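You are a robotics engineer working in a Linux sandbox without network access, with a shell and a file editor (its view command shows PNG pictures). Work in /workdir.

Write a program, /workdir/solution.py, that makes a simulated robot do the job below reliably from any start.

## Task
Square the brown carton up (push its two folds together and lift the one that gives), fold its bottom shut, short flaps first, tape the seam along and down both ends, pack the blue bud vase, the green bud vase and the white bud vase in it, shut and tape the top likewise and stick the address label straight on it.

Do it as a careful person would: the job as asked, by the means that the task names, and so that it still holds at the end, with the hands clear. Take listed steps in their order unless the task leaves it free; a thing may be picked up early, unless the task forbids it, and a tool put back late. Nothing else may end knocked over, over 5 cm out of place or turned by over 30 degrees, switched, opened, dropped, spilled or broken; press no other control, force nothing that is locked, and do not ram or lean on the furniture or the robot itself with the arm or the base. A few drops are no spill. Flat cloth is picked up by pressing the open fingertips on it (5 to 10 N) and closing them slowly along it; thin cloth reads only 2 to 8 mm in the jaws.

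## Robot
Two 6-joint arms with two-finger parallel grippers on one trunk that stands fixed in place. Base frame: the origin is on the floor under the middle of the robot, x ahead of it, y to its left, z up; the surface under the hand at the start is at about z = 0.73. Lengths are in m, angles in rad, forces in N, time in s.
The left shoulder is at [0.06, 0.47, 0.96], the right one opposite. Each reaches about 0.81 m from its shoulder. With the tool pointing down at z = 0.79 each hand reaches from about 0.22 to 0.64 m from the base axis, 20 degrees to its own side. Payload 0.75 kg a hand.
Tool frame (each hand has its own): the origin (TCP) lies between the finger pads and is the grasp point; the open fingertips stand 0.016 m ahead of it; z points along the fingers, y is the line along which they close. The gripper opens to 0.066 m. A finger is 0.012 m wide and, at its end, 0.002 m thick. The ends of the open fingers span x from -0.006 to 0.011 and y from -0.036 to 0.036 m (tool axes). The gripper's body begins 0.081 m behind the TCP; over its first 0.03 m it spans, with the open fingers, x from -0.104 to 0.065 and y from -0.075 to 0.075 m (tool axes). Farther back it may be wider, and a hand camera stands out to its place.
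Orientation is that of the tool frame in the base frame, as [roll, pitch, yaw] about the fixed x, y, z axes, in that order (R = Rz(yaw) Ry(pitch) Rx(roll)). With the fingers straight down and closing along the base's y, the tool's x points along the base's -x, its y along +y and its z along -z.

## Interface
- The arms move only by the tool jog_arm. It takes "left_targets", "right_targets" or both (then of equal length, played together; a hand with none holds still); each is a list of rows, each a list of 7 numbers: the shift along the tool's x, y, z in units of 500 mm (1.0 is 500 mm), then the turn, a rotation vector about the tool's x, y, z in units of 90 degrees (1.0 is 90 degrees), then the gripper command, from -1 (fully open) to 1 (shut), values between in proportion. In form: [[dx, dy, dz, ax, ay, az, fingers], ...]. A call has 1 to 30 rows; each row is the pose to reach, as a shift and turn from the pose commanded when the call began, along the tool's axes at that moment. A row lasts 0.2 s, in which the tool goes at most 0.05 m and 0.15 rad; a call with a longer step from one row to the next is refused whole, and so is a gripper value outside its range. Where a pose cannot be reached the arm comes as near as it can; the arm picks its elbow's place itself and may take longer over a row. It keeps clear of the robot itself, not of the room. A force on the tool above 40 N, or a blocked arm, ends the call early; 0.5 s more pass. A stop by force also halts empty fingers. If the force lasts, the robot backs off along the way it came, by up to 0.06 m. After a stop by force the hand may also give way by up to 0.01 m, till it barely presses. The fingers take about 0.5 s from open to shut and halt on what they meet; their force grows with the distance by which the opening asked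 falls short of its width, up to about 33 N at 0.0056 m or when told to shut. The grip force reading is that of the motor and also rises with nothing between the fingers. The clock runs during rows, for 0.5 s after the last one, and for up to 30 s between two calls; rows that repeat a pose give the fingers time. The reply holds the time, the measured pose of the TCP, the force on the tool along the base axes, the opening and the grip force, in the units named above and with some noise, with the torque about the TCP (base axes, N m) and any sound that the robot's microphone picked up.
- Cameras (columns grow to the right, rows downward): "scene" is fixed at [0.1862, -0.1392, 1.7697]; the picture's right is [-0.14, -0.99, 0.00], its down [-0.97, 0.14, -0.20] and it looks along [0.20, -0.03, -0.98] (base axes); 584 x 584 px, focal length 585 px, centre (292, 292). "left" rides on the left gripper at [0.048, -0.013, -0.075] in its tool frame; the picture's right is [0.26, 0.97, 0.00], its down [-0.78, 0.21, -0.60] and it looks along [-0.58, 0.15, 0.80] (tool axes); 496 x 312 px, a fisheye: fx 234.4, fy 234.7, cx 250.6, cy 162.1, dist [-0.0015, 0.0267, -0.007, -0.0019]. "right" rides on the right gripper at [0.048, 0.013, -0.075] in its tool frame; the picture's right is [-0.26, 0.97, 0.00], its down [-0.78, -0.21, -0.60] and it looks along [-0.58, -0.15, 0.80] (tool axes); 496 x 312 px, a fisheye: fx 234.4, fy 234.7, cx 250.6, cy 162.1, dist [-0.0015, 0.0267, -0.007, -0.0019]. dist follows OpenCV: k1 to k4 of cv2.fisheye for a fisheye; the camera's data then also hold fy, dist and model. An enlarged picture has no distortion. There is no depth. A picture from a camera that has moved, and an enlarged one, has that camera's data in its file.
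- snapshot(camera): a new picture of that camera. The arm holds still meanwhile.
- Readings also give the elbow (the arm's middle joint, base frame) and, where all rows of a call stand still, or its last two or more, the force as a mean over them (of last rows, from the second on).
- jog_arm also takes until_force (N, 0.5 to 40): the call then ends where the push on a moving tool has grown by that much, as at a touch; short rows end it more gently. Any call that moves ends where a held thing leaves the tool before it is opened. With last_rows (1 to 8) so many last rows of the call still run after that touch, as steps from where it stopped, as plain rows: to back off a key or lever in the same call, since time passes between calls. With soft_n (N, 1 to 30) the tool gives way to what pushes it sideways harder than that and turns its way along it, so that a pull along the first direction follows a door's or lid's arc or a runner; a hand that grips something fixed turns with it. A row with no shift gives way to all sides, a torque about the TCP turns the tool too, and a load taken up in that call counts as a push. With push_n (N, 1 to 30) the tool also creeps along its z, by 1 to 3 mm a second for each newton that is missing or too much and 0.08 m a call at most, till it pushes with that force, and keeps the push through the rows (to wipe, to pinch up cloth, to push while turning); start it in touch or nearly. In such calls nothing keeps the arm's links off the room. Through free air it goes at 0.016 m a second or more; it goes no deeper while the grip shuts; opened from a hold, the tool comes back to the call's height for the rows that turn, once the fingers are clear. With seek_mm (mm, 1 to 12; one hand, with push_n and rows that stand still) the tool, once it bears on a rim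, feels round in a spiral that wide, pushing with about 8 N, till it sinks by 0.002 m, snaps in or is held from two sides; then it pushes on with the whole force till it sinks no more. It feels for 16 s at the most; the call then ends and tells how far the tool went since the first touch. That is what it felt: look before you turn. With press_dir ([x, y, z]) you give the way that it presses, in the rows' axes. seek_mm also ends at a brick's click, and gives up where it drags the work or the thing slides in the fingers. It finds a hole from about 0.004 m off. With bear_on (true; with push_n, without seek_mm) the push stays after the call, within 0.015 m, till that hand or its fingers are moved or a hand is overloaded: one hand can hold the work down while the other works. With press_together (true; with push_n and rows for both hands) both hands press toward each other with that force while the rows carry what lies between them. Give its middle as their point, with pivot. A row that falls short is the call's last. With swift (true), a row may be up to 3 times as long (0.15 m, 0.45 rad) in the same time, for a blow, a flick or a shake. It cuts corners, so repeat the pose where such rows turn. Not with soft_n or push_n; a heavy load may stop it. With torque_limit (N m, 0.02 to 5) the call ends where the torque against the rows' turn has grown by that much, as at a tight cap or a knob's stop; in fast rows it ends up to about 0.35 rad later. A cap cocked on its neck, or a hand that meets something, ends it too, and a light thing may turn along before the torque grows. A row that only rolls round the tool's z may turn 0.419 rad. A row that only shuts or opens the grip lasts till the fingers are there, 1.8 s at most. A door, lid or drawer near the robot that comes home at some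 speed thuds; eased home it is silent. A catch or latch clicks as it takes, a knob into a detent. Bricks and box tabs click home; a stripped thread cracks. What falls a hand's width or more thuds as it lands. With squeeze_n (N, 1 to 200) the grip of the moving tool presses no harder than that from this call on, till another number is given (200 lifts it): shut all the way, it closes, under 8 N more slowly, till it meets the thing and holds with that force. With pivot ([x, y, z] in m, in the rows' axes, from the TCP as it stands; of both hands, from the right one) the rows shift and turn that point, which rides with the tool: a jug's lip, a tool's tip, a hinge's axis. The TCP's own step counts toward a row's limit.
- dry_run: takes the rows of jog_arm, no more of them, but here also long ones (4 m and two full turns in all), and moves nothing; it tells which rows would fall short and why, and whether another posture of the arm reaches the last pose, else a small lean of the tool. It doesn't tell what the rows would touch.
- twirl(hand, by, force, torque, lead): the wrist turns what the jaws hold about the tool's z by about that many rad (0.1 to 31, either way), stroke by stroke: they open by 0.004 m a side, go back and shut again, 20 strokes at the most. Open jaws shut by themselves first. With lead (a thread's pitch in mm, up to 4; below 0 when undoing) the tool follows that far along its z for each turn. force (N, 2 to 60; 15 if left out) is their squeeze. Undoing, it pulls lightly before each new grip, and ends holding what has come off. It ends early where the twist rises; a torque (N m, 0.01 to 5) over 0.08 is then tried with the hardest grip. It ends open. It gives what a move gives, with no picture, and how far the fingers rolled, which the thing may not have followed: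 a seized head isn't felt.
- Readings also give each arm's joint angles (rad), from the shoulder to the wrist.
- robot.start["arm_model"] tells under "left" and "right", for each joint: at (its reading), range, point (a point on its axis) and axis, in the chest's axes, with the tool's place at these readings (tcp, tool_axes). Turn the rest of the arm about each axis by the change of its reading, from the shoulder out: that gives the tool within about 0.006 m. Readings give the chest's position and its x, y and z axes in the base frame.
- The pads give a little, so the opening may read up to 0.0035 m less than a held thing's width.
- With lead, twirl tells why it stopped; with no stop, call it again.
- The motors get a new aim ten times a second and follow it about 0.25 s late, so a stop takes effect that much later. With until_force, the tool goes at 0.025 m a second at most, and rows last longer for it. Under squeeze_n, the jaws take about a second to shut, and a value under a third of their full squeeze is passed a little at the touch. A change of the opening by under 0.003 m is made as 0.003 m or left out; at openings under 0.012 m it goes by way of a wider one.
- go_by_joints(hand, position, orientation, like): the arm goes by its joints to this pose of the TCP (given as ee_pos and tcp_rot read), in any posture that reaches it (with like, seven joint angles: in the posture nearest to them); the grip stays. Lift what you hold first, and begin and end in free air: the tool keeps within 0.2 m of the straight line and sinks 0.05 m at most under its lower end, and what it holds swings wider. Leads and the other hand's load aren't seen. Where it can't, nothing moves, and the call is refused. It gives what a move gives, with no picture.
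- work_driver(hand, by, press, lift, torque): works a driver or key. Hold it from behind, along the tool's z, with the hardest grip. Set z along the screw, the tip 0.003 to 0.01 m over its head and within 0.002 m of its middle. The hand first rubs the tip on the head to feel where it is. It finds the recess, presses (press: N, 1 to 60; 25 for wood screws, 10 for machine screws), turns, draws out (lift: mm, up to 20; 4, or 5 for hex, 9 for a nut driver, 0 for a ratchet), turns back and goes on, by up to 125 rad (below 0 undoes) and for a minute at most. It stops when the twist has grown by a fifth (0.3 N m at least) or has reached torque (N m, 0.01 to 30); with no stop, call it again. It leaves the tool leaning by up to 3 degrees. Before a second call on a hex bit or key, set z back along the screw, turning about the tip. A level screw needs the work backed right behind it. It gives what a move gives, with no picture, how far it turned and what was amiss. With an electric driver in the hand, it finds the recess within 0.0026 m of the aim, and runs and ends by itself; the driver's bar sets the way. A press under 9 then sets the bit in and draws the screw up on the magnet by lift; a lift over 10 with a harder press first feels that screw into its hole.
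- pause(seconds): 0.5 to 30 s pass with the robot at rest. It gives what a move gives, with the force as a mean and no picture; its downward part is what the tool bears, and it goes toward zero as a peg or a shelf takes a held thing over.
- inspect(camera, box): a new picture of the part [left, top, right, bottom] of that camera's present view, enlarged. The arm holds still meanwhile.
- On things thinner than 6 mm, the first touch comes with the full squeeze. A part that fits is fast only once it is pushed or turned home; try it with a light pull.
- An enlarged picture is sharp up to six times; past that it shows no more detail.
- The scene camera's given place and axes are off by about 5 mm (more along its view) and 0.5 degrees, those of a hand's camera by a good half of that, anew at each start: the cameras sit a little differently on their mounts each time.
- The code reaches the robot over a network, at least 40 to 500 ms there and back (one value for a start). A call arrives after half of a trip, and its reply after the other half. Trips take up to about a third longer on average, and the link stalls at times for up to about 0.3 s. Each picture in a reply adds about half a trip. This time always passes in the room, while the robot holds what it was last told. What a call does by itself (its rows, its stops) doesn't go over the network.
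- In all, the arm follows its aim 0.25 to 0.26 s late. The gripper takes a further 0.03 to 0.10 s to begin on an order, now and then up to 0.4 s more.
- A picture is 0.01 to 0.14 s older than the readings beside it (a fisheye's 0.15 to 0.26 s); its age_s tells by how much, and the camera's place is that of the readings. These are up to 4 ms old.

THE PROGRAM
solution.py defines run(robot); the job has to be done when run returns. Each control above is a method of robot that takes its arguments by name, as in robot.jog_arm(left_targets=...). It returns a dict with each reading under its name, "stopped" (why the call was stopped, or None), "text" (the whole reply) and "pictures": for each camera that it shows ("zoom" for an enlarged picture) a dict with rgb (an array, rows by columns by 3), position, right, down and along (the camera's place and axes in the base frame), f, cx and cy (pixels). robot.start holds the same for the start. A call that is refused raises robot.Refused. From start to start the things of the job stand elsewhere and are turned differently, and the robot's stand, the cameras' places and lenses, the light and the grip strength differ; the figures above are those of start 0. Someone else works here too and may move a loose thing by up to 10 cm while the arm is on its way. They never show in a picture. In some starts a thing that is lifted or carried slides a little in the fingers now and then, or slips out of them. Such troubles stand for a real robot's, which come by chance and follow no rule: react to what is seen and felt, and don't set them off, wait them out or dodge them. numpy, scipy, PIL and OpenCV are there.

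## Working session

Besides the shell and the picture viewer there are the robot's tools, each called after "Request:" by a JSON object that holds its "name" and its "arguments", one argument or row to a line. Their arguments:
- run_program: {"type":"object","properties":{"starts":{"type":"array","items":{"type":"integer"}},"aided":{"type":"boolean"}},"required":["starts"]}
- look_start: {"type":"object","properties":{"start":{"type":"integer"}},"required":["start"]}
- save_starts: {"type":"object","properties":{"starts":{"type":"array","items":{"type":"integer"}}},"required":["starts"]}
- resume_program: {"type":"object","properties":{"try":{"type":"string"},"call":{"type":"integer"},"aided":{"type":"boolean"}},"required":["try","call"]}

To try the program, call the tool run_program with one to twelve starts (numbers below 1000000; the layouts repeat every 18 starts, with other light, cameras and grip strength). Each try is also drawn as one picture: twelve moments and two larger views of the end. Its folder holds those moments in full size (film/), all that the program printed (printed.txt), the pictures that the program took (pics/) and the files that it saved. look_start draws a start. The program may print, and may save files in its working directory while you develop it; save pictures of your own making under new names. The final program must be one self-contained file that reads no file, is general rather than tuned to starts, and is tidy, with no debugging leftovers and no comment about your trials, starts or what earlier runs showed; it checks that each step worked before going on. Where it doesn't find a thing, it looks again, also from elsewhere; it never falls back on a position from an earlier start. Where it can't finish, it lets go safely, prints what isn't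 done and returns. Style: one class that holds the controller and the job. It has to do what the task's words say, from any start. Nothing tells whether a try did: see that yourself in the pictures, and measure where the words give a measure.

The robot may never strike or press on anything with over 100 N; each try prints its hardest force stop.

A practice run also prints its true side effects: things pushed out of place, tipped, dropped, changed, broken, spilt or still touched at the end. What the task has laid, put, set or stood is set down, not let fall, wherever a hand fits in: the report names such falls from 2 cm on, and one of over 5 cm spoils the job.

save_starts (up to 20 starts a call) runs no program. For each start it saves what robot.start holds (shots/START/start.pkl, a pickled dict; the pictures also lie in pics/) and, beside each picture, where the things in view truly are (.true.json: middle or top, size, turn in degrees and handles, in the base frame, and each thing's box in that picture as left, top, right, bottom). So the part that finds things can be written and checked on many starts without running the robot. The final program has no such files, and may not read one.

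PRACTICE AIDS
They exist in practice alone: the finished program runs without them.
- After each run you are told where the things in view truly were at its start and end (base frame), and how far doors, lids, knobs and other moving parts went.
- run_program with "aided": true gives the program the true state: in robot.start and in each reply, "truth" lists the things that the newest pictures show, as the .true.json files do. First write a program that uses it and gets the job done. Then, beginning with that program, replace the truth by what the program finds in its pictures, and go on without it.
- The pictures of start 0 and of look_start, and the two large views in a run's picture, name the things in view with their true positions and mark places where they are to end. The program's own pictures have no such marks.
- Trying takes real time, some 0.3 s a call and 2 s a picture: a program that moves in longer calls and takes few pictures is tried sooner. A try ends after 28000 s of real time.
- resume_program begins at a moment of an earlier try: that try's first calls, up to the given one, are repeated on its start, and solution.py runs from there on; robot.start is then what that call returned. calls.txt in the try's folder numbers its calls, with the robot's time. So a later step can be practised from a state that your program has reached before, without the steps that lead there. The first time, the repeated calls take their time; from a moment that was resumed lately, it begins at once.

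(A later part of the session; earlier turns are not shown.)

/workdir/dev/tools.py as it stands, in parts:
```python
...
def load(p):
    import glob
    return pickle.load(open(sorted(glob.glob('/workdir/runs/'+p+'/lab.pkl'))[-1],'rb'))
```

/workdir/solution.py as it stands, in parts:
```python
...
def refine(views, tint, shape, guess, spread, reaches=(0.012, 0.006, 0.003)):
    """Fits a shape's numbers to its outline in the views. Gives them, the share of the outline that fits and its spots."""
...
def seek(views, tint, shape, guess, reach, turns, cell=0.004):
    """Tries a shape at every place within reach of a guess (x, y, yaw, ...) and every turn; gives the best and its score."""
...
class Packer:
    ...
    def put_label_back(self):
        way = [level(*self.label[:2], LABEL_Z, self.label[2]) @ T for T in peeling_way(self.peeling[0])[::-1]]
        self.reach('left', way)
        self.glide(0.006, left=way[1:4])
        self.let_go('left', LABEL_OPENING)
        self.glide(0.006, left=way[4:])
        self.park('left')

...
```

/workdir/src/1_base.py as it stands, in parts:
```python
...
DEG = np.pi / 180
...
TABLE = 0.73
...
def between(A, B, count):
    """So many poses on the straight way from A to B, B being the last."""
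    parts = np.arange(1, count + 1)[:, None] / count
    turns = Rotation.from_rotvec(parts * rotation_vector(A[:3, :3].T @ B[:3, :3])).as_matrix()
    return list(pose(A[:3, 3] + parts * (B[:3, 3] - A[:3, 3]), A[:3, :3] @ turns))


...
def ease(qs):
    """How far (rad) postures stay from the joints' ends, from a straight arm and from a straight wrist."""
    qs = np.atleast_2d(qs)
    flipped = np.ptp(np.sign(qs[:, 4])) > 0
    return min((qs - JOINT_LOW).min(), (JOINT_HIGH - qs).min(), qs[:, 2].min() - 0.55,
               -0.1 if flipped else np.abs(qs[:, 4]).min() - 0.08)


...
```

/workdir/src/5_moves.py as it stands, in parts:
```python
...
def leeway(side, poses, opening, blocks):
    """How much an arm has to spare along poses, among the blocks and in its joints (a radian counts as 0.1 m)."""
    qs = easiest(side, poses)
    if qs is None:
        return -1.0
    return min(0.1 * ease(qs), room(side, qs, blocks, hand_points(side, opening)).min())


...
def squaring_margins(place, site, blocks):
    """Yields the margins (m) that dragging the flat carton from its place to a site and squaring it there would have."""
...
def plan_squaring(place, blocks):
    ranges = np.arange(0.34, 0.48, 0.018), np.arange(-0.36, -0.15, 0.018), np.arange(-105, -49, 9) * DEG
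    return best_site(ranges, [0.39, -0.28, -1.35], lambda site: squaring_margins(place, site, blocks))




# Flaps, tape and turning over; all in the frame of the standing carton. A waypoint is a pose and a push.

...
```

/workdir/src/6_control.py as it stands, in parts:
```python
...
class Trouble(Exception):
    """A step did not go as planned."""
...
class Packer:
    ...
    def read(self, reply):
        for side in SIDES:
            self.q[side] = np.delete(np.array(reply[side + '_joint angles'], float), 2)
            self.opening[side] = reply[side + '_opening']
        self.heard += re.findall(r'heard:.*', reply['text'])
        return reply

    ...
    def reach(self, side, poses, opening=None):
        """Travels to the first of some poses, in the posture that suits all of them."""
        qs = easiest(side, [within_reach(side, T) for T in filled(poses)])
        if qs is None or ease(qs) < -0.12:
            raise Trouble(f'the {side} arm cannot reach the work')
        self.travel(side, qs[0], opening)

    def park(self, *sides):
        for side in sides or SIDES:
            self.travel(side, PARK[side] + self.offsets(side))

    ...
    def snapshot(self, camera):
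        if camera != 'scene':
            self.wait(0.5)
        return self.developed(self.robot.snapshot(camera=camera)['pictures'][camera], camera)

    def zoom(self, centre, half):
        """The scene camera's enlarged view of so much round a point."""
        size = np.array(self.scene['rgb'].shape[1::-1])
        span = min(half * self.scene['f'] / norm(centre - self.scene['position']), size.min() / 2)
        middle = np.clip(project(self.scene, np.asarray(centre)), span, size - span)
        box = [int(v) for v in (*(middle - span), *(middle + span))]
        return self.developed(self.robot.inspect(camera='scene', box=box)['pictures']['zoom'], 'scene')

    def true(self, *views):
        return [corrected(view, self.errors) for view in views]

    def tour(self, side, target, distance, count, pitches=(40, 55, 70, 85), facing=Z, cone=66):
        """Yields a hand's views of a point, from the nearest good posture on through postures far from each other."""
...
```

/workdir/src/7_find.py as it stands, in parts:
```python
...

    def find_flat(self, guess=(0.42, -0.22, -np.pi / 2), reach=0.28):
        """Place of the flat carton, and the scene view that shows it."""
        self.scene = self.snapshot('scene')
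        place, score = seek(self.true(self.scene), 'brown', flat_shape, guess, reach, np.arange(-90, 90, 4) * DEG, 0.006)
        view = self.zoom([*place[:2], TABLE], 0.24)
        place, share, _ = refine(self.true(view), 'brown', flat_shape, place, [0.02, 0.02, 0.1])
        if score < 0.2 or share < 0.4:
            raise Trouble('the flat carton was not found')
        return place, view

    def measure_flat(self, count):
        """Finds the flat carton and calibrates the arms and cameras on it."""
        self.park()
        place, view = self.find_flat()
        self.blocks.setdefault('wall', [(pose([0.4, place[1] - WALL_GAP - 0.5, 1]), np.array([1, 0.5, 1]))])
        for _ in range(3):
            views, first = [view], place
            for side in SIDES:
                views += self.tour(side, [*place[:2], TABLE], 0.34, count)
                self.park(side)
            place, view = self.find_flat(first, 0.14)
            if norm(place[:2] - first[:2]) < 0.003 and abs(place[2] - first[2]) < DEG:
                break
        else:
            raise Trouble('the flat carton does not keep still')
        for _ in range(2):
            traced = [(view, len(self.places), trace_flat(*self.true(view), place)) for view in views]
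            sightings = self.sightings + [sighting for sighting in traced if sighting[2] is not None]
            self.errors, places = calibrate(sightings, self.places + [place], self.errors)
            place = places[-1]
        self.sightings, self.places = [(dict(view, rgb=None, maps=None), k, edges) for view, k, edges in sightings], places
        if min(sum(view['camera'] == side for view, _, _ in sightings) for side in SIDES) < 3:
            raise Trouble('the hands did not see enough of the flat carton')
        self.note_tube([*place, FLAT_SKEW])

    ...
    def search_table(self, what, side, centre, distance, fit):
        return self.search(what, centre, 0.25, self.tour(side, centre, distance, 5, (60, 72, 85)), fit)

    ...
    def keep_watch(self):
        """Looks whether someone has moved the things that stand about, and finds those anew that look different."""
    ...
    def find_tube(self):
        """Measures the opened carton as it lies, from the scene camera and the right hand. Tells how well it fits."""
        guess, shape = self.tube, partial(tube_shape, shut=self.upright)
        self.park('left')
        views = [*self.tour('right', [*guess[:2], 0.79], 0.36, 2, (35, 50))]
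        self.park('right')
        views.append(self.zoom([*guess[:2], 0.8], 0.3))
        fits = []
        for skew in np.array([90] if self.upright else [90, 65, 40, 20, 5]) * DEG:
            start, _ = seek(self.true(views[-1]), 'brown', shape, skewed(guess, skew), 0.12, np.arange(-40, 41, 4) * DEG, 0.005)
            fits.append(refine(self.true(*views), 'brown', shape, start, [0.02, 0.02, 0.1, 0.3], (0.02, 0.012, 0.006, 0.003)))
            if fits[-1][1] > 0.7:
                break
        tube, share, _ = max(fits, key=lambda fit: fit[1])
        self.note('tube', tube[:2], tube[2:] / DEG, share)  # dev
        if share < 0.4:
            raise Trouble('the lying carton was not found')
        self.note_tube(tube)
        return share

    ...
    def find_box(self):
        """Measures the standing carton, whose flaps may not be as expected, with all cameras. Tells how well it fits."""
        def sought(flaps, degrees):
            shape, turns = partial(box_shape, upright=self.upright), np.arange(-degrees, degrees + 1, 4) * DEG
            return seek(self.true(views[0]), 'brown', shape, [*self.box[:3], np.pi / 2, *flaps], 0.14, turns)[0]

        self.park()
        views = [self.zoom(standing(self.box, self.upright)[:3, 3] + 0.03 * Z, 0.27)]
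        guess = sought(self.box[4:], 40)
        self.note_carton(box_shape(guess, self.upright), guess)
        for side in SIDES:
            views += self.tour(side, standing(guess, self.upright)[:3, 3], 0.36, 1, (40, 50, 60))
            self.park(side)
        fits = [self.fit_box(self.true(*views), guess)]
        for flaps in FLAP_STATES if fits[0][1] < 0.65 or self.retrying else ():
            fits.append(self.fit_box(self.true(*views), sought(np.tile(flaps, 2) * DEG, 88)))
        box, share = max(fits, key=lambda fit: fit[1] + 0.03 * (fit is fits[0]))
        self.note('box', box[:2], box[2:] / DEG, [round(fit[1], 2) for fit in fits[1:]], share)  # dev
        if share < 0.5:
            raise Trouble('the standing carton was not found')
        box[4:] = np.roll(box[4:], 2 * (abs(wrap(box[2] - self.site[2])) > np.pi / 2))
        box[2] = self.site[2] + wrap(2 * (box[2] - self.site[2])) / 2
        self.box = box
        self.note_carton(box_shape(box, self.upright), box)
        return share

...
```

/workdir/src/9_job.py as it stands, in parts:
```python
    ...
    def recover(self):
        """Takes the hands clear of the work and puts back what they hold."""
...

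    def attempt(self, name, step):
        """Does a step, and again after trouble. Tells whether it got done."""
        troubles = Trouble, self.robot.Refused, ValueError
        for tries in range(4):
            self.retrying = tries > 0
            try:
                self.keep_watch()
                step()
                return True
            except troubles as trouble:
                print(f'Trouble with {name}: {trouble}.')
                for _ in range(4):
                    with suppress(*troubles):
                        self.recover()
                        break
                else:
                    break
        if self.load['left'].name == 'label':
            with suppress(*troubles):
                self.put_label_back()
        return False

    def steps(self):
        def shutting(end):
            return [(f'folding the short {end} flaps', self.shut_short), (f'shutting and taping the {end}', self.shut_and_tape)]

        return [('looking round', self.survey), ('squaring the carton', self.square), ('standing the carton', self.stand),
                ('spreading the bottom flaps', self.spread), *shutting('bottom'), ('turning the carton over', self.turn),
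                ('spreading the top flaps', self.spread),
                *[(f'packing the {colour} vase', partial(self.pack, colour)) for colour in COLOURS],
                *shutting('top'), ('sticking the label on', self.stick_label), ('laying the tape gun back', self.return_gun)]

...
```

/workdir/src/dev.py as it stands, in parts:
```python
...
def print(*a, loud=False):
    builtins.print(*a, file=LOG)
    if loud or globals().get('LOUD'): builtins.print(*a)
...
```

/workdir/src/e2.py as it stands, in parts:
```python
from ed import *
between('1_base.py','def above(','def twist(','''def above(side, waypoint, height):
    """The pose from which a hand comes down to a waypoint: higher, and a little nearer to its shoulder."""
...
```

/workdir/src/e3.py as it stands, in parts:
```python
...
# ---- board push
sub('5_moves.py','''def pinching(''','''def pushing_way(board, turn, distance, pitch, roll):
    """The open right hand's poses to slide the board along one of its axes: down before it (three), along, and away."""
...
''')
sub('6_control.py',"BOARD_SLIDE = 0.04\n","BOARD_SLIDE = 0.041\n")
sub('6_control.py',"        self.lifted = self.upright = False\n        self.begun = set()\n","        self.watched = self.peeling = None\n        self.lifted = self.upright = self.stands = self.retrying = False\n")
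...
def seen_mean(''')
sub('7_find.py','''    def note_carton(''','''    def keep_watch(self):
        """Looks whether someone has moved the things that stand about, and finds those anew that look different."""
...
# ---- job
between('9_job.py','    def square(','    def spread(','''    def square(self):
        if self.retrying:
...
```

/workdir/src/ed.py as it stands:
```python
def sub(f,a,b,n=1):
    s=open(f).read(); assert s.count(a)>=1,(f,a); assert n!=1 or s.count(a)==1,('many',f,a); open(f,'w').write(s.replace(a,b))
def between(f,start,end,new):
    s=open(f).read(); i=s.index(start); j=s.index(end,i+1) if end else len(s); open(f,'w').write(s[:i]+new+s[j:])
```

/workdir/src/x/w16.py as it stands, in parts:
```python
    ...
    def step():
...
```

```bash
cd /workdir/src; sed -n 1,148p 3_vision.py; sed -n 171,192p 3_vision.py; sed -n 215,230p 3_vision.py; cat 4_calibration.py
```

```text
# ---------------------------------------------------------------- pictures

def project(view, points):
    d = points - view['position']
    x, y, z = d @ view['right'], d @ view['down'], d @ view['along']
    if view.get('model') == 'fisheye':
        r = np.hypot(x, y) + 1e-12
        angle = np.arctan2(r, z)
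        scale = angle * np.polyval([*view['dist'][::-1], 1], np.minimum(angle, 1.3) ** 2) / r
    else:
        scale = 1 / np.maximum(z, 1e-3)
    return np.stack([view['cx'] + view['f'] * x * scale, view['cy'] + view.get('fy', view['f']) * y * scale], axis=-1)


def moved(view, T):
    """The view with its camera carried along by the motion T."""
    axes = {name: T[:3, :3] @ view[name] for name in ('right', 'down', 'along')}
    return dict(view, position=apply(T, view['position']), **axes)


def sample(image, pixels):
    """Values of a one-channel image at these pixels; NaN outside it."""
    flat = np.asarray(pixels, np.float32).reshape(-1, 2) - 0.5
    padded = np.resize(flat, (len(flat) // 1000 + 1, 1000, 2))
    values = cv2.remap(image, padded, None, cv2.INTER_LINEAR, borderMode=cv2.BORDER_CONSTANT, borderValue=np.nan)
    return values.ravel()[:len(flat)].reshape(np.shape(pixels)[:-1])


def colours_at(view, points):
    pixels = project(view, points)
    return np.stack([sample(view['rgb'][..., k].astype(np.float32), pixels) for k in range(3)], axis=1) + 4


def table_colour(view):
    """The colour that the bare table has in a camera, scaled to a mean of one; None where it shows too little of it."""
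    colours = colours_at(view, grid(np.linspace(0.3, 0.6, 30), np.linspace(-0.7, 0.15, 70), [TABLE]))
    colours = colours[np.isfinite(colours[:, 0]) & (colours.max(axis=1) < 255) & (colours.min(axis=1) > 60)]
    if len(colours) < 100:
        return None
    colours = colours[colours[:, 2] > 0.85 * np.percentile(colours[:, 2], 95)]
    return np.median(colours / colours.mean(axis=1, keepdims=True), axis=0)


def tint_maps(rgb, white):
    """For each colour of the job, how much of it each pixel has, from 0 to 1; NaN on the dark grey robot."""
    image = (cv2.GaussianBlur(rgb.astype(np.float32), (0, 0), 0.7) + 4) / white.astype(np.float32)
    r, g, b = np.log(image).transpose(2, 0, 1)
    light = image.mean(axis=2) / np.percentile(image.mean(axis=2), 92)
    grey = (light < 0.45) & (r - b < 0.13) & (np.abs(g - r) < 0.25) & (b - g < 0.35)
    robot = cv2.dilate(cv2.morphologyEx(grey.astype(np.uint8), cv2.MORPH_OPEN, np.ones((3, 3))), np.ones((5, 5))) > 0
    maps = {'brown': (r - b) / 0.34, 'wood': (r - b) / 0.17, 'red': (r - g - 0.45) / 0.45,
            'blue': (b - r - 0.15) / 0.5, 'green': np.minimum(g - r - 0.08, g - b + 0.15) / 0.25}
    maps = {name: np.where(robot & (name in ('brown', 'wood')), np.nan, np.clip(value, 0, 1)).astype(np.float32)
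            for name, value in maps.items()}
    maps['wood'] -= np.clip((r - b - 0.24) / 0.08, 0, 1)
    plain = np.clip(1 - (np.abs(r - b + 0.1) - 0.12) / 0.22, 0, 1) * np.clip((0.25 - g + r) / 0.15, 0, 1)
    maps['white'] = (plain * np.clip((light - 0.25) / 0.2, 0, 1)).astype(np.float32)
    maps['navy'] = (np.clip((b - r - 0.1) / 0.12, 0, 1) * np.clip((0.6 - light) / 0.2, 0, 1)).astype(np.float32)
    maps['paper'] = (plain * np.clip((light - 0.15) / 0.7, 0, 1)).astype(np.float32)
    return maps


def rim(view, solid):
    """Indices of a convex solid's corners along its outline in a view."""
    rays = solid - view['position']
    axis = unit(rays.mean(axis=0))
    across = unit(np.cross(axis, view['down']))
    plane = rays @ np.array([across, np.cross(axis, across)]).T / np.maximum(rays @ axis, 1e-3)[:, None]
    return cv2.convexHull((1000 * plane).astype(np.float32), returnPoints=False).ravel()


def outline(view, solids, spacing):
    """Spots on the joint outline of solids: weights on their corners, pixels and outward normals."""
    corners, first = np.vstack(solids), 0
    cover = np.zeros((2 * view['rgb'].shape[0], 2 * view['rgb'].shape[1]), np.uint8)
    weights, pixels, normals = [], [], []
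    for solid in solids:
        ring = rim(view, solid) + first
        ends, first = np.roll(ring, -1), first + len(solid)
        lengths = norm(corners[ends] - corners[ring])
        counts = np.ceil(lengths / spacing).astype(int)
        edge = np.repeat(np.arange(len(ring)), counts)
        part = np.concatenate([(np.arange(n) + 0.5) / n for n in counts])
        spots = np.zeros((len(edge), len(corners)))
        spots[np.arange(len(edge)), ring[edge]], spots[np.arange(len(edge)), ends[edge]] = 1 - part, part
        at = project(view, spots @ corners)
        tangent = unit(project(view, spots @ corners + 0.01 * (corners[ends] - corners[ring])[edge]) - at)
        normal = tangent[:, ::-1] * [1, -1]
        normal *= np.sign(np.sum((at - at.mean(axis=0)) * normal))
        hull = cv2.convexHull(np.clip(2 * np.vstack([at, project(view, corners[ring])]), -4e3, 4e3).astype(np.int32))
        cv2.fillConvexPoly(cover, hull, 1)
        long = lengths[edge] > min(0.005, lengths.max() / 2)
        weights, pixels, normals = weights + [spots[long]], pixels + [at[long]], normals + [normal[long]]
    weights, pixels, normals = np.vstack(weights), np.vstack(pixels), np.vstack(normals)
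    cover = cover.astype(np.float32)
    bare = (sample(cover, 2 * (pixels + 1.5 * normals)) < 0.5) & (sample(cover, 2 * (pixels + 4 * normals)) < 0.5)
    return weights[bare], pixels[bare], normals[bare]


def find_edges(view, tint, solids, reach, spacing=0.008):
    """Where the tint really ends, within reach (m) of each outline spot; also the share of spots in view that found it."""
    weights, pixels, normals = outline(view, solids, spacing)
    span = np.clip(reach * view['f'] / norm(np.vstack(solids).mean(axis=0) - view['position']), 2, 40)
    steps = np.arange(-span, span + 0.1, 0.25)
    line = pixels[:, None] + steps[None, :, None] * normals[:, None]
    image, side = view['maps'][tint], 1.5 * normals[:, None]
    drop = sample(image, line - side) - sample(image, line + side)
    seen = np.isfinite(drop[:, len(steps) // 2])
    drop = np.nan_to_num(drop)
    best = (drop * (1 - 0.4 * np.abs(steps) / span)).argmax(axis=1)
    near = drop * (np.abs(steps - steps[best][:, None]) <= 2)
    peak = np.maximum(near - 0.6 * near.max(axis=1, keepdims=True), 0) + 1e-9
    found = pixels + (peak @ steps / peak.sum(axis=1))[:, None] * normals
    good = seen & (near.max(axis=1) > 0.3)
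    return {'weights': weights[good], 'pixels': found[good], 'normals': normals[good], 'seen': int(seen.sum())}


def edge_errors(view, corners, edges):
    """How far (mm) the outline lies from the edges found."""
    points = edges['weights'] @ corners
    pixels = np.sum((project(view, points) - edges['pixels']) * edges['normals'], axis=1)
    return pixels * norm(points - view['position']) * 1000 / view['f']


def softened(errors):
    """Errors, given in units of a tolerance, so that those far beyond it count for little in a fit."""
    return np.sign(errors) * np.sqrt(np.log1p(errors ** 2))


def refine(views, tint, shape, guess, spread, reaches=(0.012, 0.006, 0.003)):
    """Fits a shape's numbers to its outline in the views. Gives them, the share of the outline that fits and its spots."""
    guess, spread = np.asarray(guess, float), np.asarray(spread, float)
    p = guess
    for reach in reaches:
        edges = [find_edges(view, tint, shape(p), reach) for view in views]

        def errors(numbers):
            corners = np.vstack(shape(numbers))
            return np.concatenate([edge_errors(view, corners, found) for view, found in zip(views, edges)])

        def misfit(numbers):
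            return np.concatenate([250 * reach * softened(errors(numbers) / (250 * reach)), 3 * (numbers - guess) / spread])

        p = least_squares(misfit, p, x_scale=spread, max_nfev=12).x
    hits = int(np.sum(np.abs(errors(p)) < 2))
    return p, hits / max(1, sum(found['seen'] for found in edges)), hits


            core -= 0.7 * cv2.erode(inside, kernel)
            score = score + cv2.matchTemplate(image, core / core.sum() - around / max(around.sum(), 1), cv2.TM_CCORR) / 2
        _, top, _, spot = cv2.minMaxLoc(score / len(views))
        if top > best[0]:
            p[:2] += (np.array(spot) - slack) * cell
            best = (top, p)
    return best[1], best[0]


def changed(before, after, blocks):
    """The share of the blocks' tops that looks different in two views."""
    square = grid(*[np.linspace(-0.7, 0.7, 6)] * 2, [1])
    points = np.vstack([apply(T, square * np.take(half, [0, -2, -1])) for T, half in blocks])
    return np.mean(norm(np.log(colours_at(before, points) / colours_at(after, points))) > 0.2)


def seen_mean(values):
    """Each row's mean over the values that were in view; NaN where under a third were."""
    seen = np.isfinite(values).sum(axis=1)
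    return np.where(3 * seen >= values.shape[1], np.nansum(values, axis=1) / np.maximum(seen, 1), np.nan)


    rings = [np.vstack([RING * (radius + side) + height * Z for radius, height in edges]) for side in (-0.0008, 0.0008)]
    for cell in (0.001, 0.0002):
        feet = foot + cell * grid(range(-18, 19), range(-18, 19), [0])
        inner, outer = (np.log(colours_at(view, np.vstack(feet[:, None] + ring))) for ring in rings)
        scores = np.nan_to_num(np.minimum(norm(inner - outer), 0.4)).reshape(len(feet), -1).mean(axis=1)
        foot = feet[scores.argmax()]
    return foot if scores.max() > 0.2 else None


# ---------------------------------------------------------------- calibration

# What may be off: the scene camera's pose; for each arm its six joint readings and its camera's mount.
ERRORS = {'scene': slice(0, 6), 'left': slice(6, 18), 'right': slice(18, 30)}
ARM_SPREAD = [*np.array([1.6, 0.8, 0.8, 4, 2, 2.5]) * DEG] + [0.002] * 3 + [0.25 * DEG] * 3
ERROR_SPREAD = np.array([0.004, 0.004, 0.01] + [0.4 * DEG] * 3 + 2 * ARM_SPREAD)
MOUNT = {side: np.array([0.048, 0.013 * SIGN[side], -0.075]) for side in SIDES}
# With the tool pointing down, the joints' errors may lean a hand, but they shift its fingertips by millimetres only.
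DOWNWARD = {side: postures(side, pose([0.38, -0.22 * SIGN[side], 0.85], tool(0, 90)))[0] for side in SIDES}


def corrected(view, errors):
    """A view as it was given, with its camera put where it really was."""
    camera, own = view['camera'], errors[ERRORS[view['camera']]]
    if camera == 'scene':
        at = pose(view['position'])
        return moved(view, at @ twist(own) @ inverse(at))
    true, read = (forward(camera, q) @ pose(MOUNT[camera]) for q in (view['q'] + own[:6], view['q']))
    return moved(view, true @ twist(own[6:]) @ inverse(read))


def trace_flat(view, place):
    """The outline of the flat carton in a view whose camera may be several degrees off; None if it doesn't fit."""
    spot, _ = seek([view], 'brown', flat_shape, place, 0.09, np.arange(-12, 13, 3) * DEG, 0.005)
    frame = lying(*spot, FLAT_SKEW)

    def shape(p):
        return placed(frame @ twist(p), FLAT_CARTON)

    p, share, hits = refine([view], 'brown', shape, np.zeros(6), [0.03] * 3 + [0.1] * 3, (0.016, 0.01, 0.005, 0.003))
    return find_edges(view, 'brown', shape(p), 0.003) if share > 0.5 and hits > 25 else None


def calibrate(sightings, places, errors):
    """Fits the errors and the flat carton's places to sightings (view, number of the place, edges)."""
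    def misfit(numbers, tolerance):
        corners = [np.vstack(flat_shape(place)) for place in numbers[30:].reshape(-1, 3)]
        outlines = [edge_errors(corrected(view, numbers), corners[k], edges) / tolerance for view, k, edges in sightings]
        damped = [softened(e) * np.sqrt(80 / max(len(e), 25)) for e in outlines]
        shifts = [(forward(side, q + numbers[ERRORS[side]][:6]) - forward(side, q))[:3, 3] / 0.004 for side, q in DOWNWARD.items()]
        return np.concatenate(damped + shifts + [numbers[:30] / ERROR_SPREAD])

    scale = np.concatenate([ERROR_SPREAD, np.tile([0.01, 0.01, 0.03], len(places))])
    numbers = np.concatenate([errors, np.ravel(places)])
    for tolerance in (10, 3, 1):
        numbers = least_squares(misfit, numbers, x_scale=scale, max_nfev=20, args=(tolerance,)).x
    return numbers[:30], list(numbers[30:].reshape(-1, 3))
```

```bash
cd /workdir/src; python3 - <<'EOF'
from ed import *
between('7_find.py', '    def find_flat(', '    def measure_flat(', '''    def find_flat(self, guess=(0.42, -0.22, -np.pi / 2), reach=0.28):
        """Place of the flat carton, and the scene view that shows it. Where that camera misses it, a hand looks too."""
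        def sought(views):
            place, score = seek(views, 'brown', flat_shape, guess, reach, np.arange(-90, 90, 4) * DEG, 0.006)
            return place if score > 0.2 else None

        self.scene = self.snapshot('scene')
        place = sought(self.true(self.scene))
        if place is None:
            place = self.search_table('the flat carton', 'right', [*guess[:2], TABLE], 0.4, sought)
            self.park('right')
        view = self.zoom([*place[:2], TABLE], 0.24)
        place, share, _ = refine(self.true(view), 'brown', flat_shape, place, [0.02, 0.02, 0.1])
        if share < 0.4:
            raise Trouble('the flat carton was not found')
        return place, view

''')
sub('7_find.py', "self.tour('right', [*guess[:2], 0.79], 0.36, 2, (35, 50))", "self.tour('right', [*guess[:2], 0.79], 0.36, 2 + self.retrying, (35, 50))")
sub('7_find.py', "[:3, 3], 0.36, 1, (40, 50, 60))", "[:3, 3], 0.36, 1 + self.retrying, (40, 50, 60))")
sub('1_base.py', '''    qs = np.atleast_2d(qs)
''', '''    if qs is None:
        return -1.0
    qs = np.atleast_2d(qs)
''')
sub('6_control.py', "if qs is None or ease(qs) < -0.12:", "if ease(qs) < -0.12:")
between('9_job.py', '    def attempt(', '    def steps(', '''    def gets_clear(self):
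        """Tries a few times to recover. Tells whether that worked."""
        for _ in range(4):
            with suppress(Trouble, self.robot.Refused):
                self.recover()
                return True
        return False

    def attempt(self, name, step):
        """Does a step, and again after trouble. Tells whether it got done."""
        for tries in range(4):
            self.retrying = tries > 0
            try:
                self.keep_watch()
                step()
                return True
            except Exception as trouble:
                print(f'Trouble with {name}: {trouble}.')
                if not self.gets_clear():
                    break
        if self.load['left'].name == 'label':
            with suppress(Trouble, self.robot.Refused):
                self.put_label_back()
        return False

''')
sub('5_moves.py', '''squaring_margins(place, site, blocks))




''', '''squaring_margins(place, site, blocks))


''')
EOF
./mk.sh; python3 - <<'EOF'
import ast,re,collections
s=open('/workdir/solution.py').read()
t=ast.parse(s)
names=collections.Counter(re.findall(r'[A-Za-z_]\w*',s))
defs=[]
for n in ast.walk(t):
    if isinstance(n,(ast.FunctionDef,ast.ClassDef)): defs.append(n.name)
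    if isinstance(n,ast.Name) and isinstance(n.ctx,ast.Store): defs.append(n.id)
    if isinstance(n,ast.Attribute) and isinstance(n.ctx,ast.Store): defs.append(n.attr)
print([d for d in set(defs) if names[d]==1])
# unused locals
for f in ast.walk(t):
    if isinstance(f,ast.FunctionDef):
        st={n.id for n in ast.walk(f) if isinstance(n,ast.Name) and isinstance(n.ctx,ast.Store)}|{a.arg for a in f.args.args}
        ld={n.id for n in ast.walk(f) if isinstance(n,ast.Name) and isinstance(n.ctx,ast.Load)}
        if st-ld-{'_','self'}: print(f.name,st-ld-{'_','self'})
EOF
grep -n ".\{121,\}" [0-9]_*.py | grep -v "# dev$" | cut -c1-175
```

```text
['__init__', 'VASE_HEIGHT']
plan_relay {'foot'}
take_gun {'gun'}
1_base.py:141:    return poses[:1] + [T for A, B in zip(poses, poses[1:]) for T in between(A, B, 1 + int(np.divide(apart(A, B), (0.04, 0.15)).max()))]
1_base.py:145:    """Orientation of a tool that points toward a heading, pitch degrees below level; at roll 0 its camera is under it."""
2_models.py:81:    return placed(level(p[0], p[1], p[4], p[2]) @ pose(0 * Z, spin(1, p[3])), [brick(-0.034 * X, LABEL_HALF * [2 / 3, 1, 1])])
2_models.py:86:           np.vstack([GUN_HANDLE + octant * ([0.0575, 0.0035, 0.009] + 0.007 * unit(CUBE[1:7])) for octant in 2 * CUBE - 1])]
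2_models.py:98:    """The glazed part of a vase; below it is a brown sleeve. The darker the glaze, the more of its edge is lost in gloss."""
2_models.py:113:    return [(frame @ pose([0.032, 0, -FEEDER_HALF[2]]), FEEDER_HALF), (frame @ pose(-0.009 * Z), LABEL_HALF + 0.009 * Z)]
3_vision.py:101:    """Where the tint really ends, within reach (m) of each outline spot; also the share of spots in view that found it."""
3_vision.py:131:    """Fits a shape's numbers to its outline in the views. Gives them, the share of the outline that fits and its spots."""
3_vision.py:142:            return np.concatenate([250 * reach * softened(errors(numbers) / (250 * reach)), 3 * (numbers - guess) / spread])
3_vision.py:150:    """Tries a shape at every place within reach of a guess (x, y, yaw, ...) and every turn; gives the best and its score."""
3_vision.py:168:                cv2.fillConvexPoly(inside, cv2.convexHull(np.round((hit[:, :2] - guess[:2]) / cell + half).astype(np.int32)), 1)
3_vision.py:172:            score = score + cv2.matchTemplate(image, core / core.sum() - around / max(around.sum(), 1), cv2.TM_CCORR) / 2
3_vision.py:194:    """Tries a vase at every place within reach: glaze must show above and the brown sleeve round it. Gives its foot or None."""
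3_vision.py:213:    """A vase that a hand looks into from close above, by its round edges: throat, lip and sleeve. Gives its foot or None."""
4_calibration.py:38:        outlines = [edge_errors(corrected(view, numbers), corners[k], edges) / tolerance for view, k, edges in sightings]
4_calibration.py:40:        shifts = [(forward(side, q + numbers[ERRORS[side]][:6]) - forward(side, q))[:3, 3] / 0.004 for side, q in DOWNWARD.items()]
5_moves.py:15:    """Easy postures in which a hand's camera has a point in the free upper part of its picture, from farther if need be."""
5_moves.py:71:    return [G @ backstop(roll, *spot) for spot in ((-0.112, 0.1), (-0.115, 0), (-0.1, 0), (-0.106, 0.011, 46), (-0.125, 0.1))]
5_moves.py:155:    """That hand's poses on the way to the lying carton's upper flap (four), till the carton stands in a frame, and away."""
5_moves.py:161:    spots += [([*hinge[:2], top], heading, 70), ([*end[:2], top], turned, 97), (end, turned, 95), (end + 0.09 * Z, turned, 85)]
5_moves.py:173:    """Yields the margins (m) that dragging the flat carton from its place to a site and squaring it there would have."""
5_moves.py:191:    return best_of(site + grid(*[np.array([0, -1, 1, -2, 2]) * (values[1] - values[0]) / 3 for values in ranges]), margins)
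5_moves.py:231:    return tip_at(toward(flap * np.pi / 2) * (x + opening / 2) + [0, -0.002, SHORT_H - depth], tool(0, 90, 90)), -Z * force
5_moves.py:241:    """The left hand with one fingertip on the shut back flap; opened and rolled level, the other is on the front flap."""
5_moves.py:270:GUN_POINTS = np.vstack([drum(GUN_HUB, (0.055, -0.028), (0.055, 0.028))[::2], grid((0.012, -0.03), (-0.012, 0.03), (-0.028, 0.028)),
5_moves.py:286:    """How far the elbow is bent with the gun at the far wall. Nearly stretched, the arm reads forces that are not there."""
5_moves.py:290:TAPE_WAY = [gun_at(-0.135, 0.05, 100, 0.06), gun_at(-0.14, LEG_ENDS[0], 114), gun_at(-0.1, 0.014, 85), gun_at(-0.04, 0.014, 85),
5_moves.py:296:                       [folding_long('left', -10, 0.02), folding_long('left', 90), holding_down(TWO_TIPS, 0, 0), holding_aside(-0.028)],
5_moves.py:300:                        [clamping('right', 0, 0.08, 0.03), clamping('right', 0, 0.02, 0.025), clamping('right', 0, 0.02)]]}
5_moves.py:304:    """Yields the margins (m) that the work on the standing carton would have at a site, with the table's edge at x = edge."""
5_moves.py:348:    return best_of([(ahead + turn * DEG, pitch) for pitch in pitches for turn in (0, 20, -20, 45, -45, 80, -80)], margins)
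5_moves.py:382:    """The left hand on the label's end, while the rest leans on the other end. Askew, the hand turns in its pads' plane."""
5_moves.py:388:    return [on_label(skew, 28, *spot) for spot in ((0, 0.042, -0.007), (0, 0.002, -0.007), (0,), (20,), (35,), (35, 0.01, 0.03))]
5_moves.py:392:    return [on_label(skew, pitch, *spot) for spot in ((pitch + 7, 0, 0.03), (pitch + 7,), (25,), (12,), (0,), (0, 0.03, 0.014))]
6_control.py:7:# What an arm was last told: the joint readings aimed at, the way each joint last ran, the push and the pose sent for it.
6_control.py:31:        self.blocks = {'robot': BODY, 'easel': [EASEL], 'unknown': [(pose([0.42, -0.2, TABLE]), np.array([0.2, 0.6, 0.1]))]}
6_control.py:61:        return Order(aim, sense, push, forward(side, np.clip(aim + bend + friction + lead, JOINT_LOW + 0.01, JOINT_HIGH - 0.01)))
6_control.py:99:                rows[side + '_targets'] = [[*(D[:3, 3] / 0.5).tolist(), *(rotation_vector(D[:3, :3]) / (90 * DEG)).tolist(),
6_control.py:100:                                            1 - 2 * float(opening) / WIDE] for D, opening in zip(steps, openings[side][done:])]
6_control.py:119:        """Moves the hands in step along straight lines through poses, each alone or paired with a force to push with."""
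6_control.py:124:            count = 1 + int(max(max(*np.divide(apart(poses[side][-1], T), (step, 0.1)), norm(push - pushes[side][-1]) / 5)
6_control.py:131:            qs = follow(side, self.order[side].aim + self.offsets(side), [within_reach(side, T) for T in poses[side][1:]])
6_control.py:132:            if qs is None or np.any(qs - self.offsets(side) < JOINT_LOW - 0.1) or np.any(qs - self.offsets(side) > JOINT_HIGH + 0.1):
6_control.py:146:            steps = [(*apart(way[k - 1].sent, way[k].sent), np.abs(way[k].aim - way[k - 1].aim).max()) for way in orders.values()]
6_control.py:193:            qs = np.vstack([np.linspace(a, b, 3 + int(np.abs(b - a).max() / 0.06)) for a, b in zip([start] + stations, stations)])
6_control.py:213:        self.settle(0.04, **{side: list(forward(side, np.linspace(start, q, 2 + int(np.abs(q - start).max() / 0.09))[1:]))})
7_find.py:40:        self.sightings, self.places = [(dict(view, rgb=None, maps=None), k, edges) for view, k, edges in sightings], places
7_find.py:46:        """Looks with the scene camera, whose view an arm may block, and then along a hand's tour till the fit succeeds."""
7_find.py:83:            label, score = seek(views, 'paper', label_shape, feeder * [1, 1, 0], 0.045, np.arange(-60, 61, 4) * DEG, 0.003)
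7_find.py:110:        finders = [(list(self.vases), partial(self.find_vases, list(self.vases))), (['feeder'], self.find_label), (['gun'], self.find_gun)]
7_find.py:113:            if any(changed(*self.true(before, self.watched), self.blocks[name]) > 0.4 for name in names if name in self.blocks):
7_find.py:136:            start, _ = seek(self.true(views[-1]), 'brown', shape, skewed(guess, skew), 0.12, np.arange(-40, 41, 4) * DEG, 0.005)
7_find.py:137:            fits.append(refine(self.true(*views), 'brown', shape, start, [0.02, 0.02, 0.1, 0.3], (0.02, 0.012, 0.006, 0.003)))
7_find.py:173:        """Measures the standing carton, whose flaps may not be as expected, with all cameras. Tells how well it fits."""
8_stages.py:65:        """Pushes the two folds together, lifts the right one and bends the carton past square, since it springs back."""
8_stages.py:106:        self.glide(0.02, left=[left @ backstop(roll, *spot) for spot in ((-0.113, 0.035, 46), (-0.13, 0.11, 50), (-0.26, 0.17))])
8_stages.py:109:        self.glide(0.01, right=[(right @ bending(a), -Z * (a - 85) / 6) for a in range(130, 89, -5)] + [right @ bending(90, 0.05)])
8_stages.py:153:        self.glide(step, **{side: carry(frame, [waypoint(side, *np.atleast_1d(each)) for each in spans]) for side in SIDES})
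8_stages.py:161:        frame = self.bring({side: [spreading(side, leans[side] + 18), spreading(side, -28)] for side in SIDES}, STRADDLE)
8_stages.py:171:        """Bends a short flap far down with one finger; the other one, outside the wall, keeps the carton from sliding."""
8_stages.py:174:        self.glide(0.006, right=carry(frame, [tucking(flap, 0.066, 0, 3, 0.052), tucking(flap, 0.066, 0.008, 5, 0.052)]))
8_stages.py:206:        self.glide(left=carry(frame, [holding_down(TWO_TIPS, 0, 18)]), right=carry(frame, [folding_long('right', 90)[0]]))
8_stages.py:221:        """Postures from above the lying gun down to its handle. The hand may come a little askew, for its wrist's sake."""
8_stages.py:239:            gun, share, hits = refine(self.true(self.snapshot('right')), 'red', gun_shape, self.gun, [0.005, 0.005, 0.03], (0.008, 0.004))
8_stages.py:281:        waypoints = [(gun_at(*spot[:3]) @ self.grasp, np.array([spot[3], 0, -spot[4]]) if spot[3:] else NO_PUSH) for spot in spots]
8_stages.py:316:        self.run_gun(0.008, (clear + 0.008, ROLLER_UP + 0.013, 110), (-0.09, ROLLER_UP + 0.011, 88), (-0.09, ROLLER_UP + 0.003, 85))
8_stages.py:319:        """Rolls lightly along the top and presses at each place, which also tells how high the top is. Gives that height."""
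8_stages.py:322:                heard = self.run_gun(0.008, (x, height, degrees, 2, 3), (x, height, degrees, (6 - force) / np.tan(degrees * DEG), force))
8_stages.py:345:            patches = apply(frame, (strips[:, :, None] + np.linspace(y - half, y + half, 9)[:, None] * Y).reshape(-1, 3))
8_stages.py:384:        self.run_gun(0.006, (0.097, height, 55, 2, 3), (0.1, height + 0.008, 50), (ROLLER_OUT + 0.02, height + 0.004, 40))
8_stages.py:385:        self.glide(0.008, left=carry(frame, [holding_aside(*spot) for spot in ((-0.053,), (-0.053, 0.015), (-0.028, 0.015), (-0.028,))]))
8_stages.py:401:        self.glide(0.008, **{side: [carry(each, [clamping(side, y, z, 0, CLAMP)])[0] for each in frames] for side in SIDES})
8_stages.py:410:            yield leeway(hold[0], towing_way(self.box, self.site, self.upright, *hold[1:]), WIDE, self.obstacles(['carton']))
8_stages.py:429:        """Measures the standing carton and brings it back to its site. While open at both ends it would fold up if clamped."""
8_stages.py:440:        """Lifts the carton by two spots near its front wall, so that it turns between the fingertips onto its back wall."""
8_stages.py:442:        self.both(frame, 0.005, clamping, *[(y, z, 0, LIFTING_CLAMP) for y, z in ((0.037, -0.005), (0.032, 0.034), (0.012, 0.049))])
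8_stages.py:444:        self.both(frame, 0.005, clamping, *[(y, z, 0, LIFTING_CLAMP) for y, z in ((0, 0.037), (-0.021, 0.027), (-0.021, 0.005))])
8_stages.py:515:        skew = max((0, -5, 5, -10, 10), key=lambda each: min(ease(easiest('right', way(each))), 0.15) - 0.002 * abs(each))
8_stages.py:523:        self.glide(0.01, right=[raised(way(skew)[-1], 0.02), shifted(way(skew)[2], -0.01 * standing(self.box, True)[:3, 0] * np.sign(slot[0][0]))])
8_stages.py:544:            yield leeway('left', carry(level(*self.label[:2], LABEL_Z, self.label[2]), peeling_way(hold[0])), LABEL_OPENING,
8_stages.py:546:            yield leeway('left', carry(standing(self.box, True) @ LABEL_PLACE, sticking_way(*hold)), 0, self.obstacles(['carton']))
8_stages.py:565:        self.hold('left', 'label', 0, 0 * Z, held_label_shape([LABEL_HALF[0], 0, 0, 35 * DEG, 0])[0], on_label(self.peeling[0], 28, 35))
8_stages.py:578:            found, share, _ = refine(views, 'paper', held_label_shape, guess, [0.01, 0.01, 0.1, 0.1, 0.003], (0.015, 0.008, 0.004, 0.003))
8_stages.py:585:            found = self.search('the held label', end, 0.12, self.tour('right', end, 0.2, 3, (50, 65), unit(place[:3, 0] + Z)), fit)
8_stages.py:628:            self.glide(0.012, right=carry(frame, [pressing(x, y, 0.012), pressing(x, y), pressing(x, y, 0, 7), pressing(x, y, 0, 7),
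9_job.py:137:            return [(f'folding the short {end} flaps', self.shut_short), (f'shutting and taping the {end}', self.shut_and_tape)]
9_job.py:139:        return [('looking round', self.survey), ('squaring the carton', self.square), ('standing the carton', self.stand),
9_job.py:140:                ('spreading the bottom flaps', self.spread), *shutting('bottom'), ('turning the carton over', self.turn),
9_job.py:143:                *shutting('top'), ('sticking the label on', self.stick_label), ('laying the tape gun back', self.return_gun)]
```

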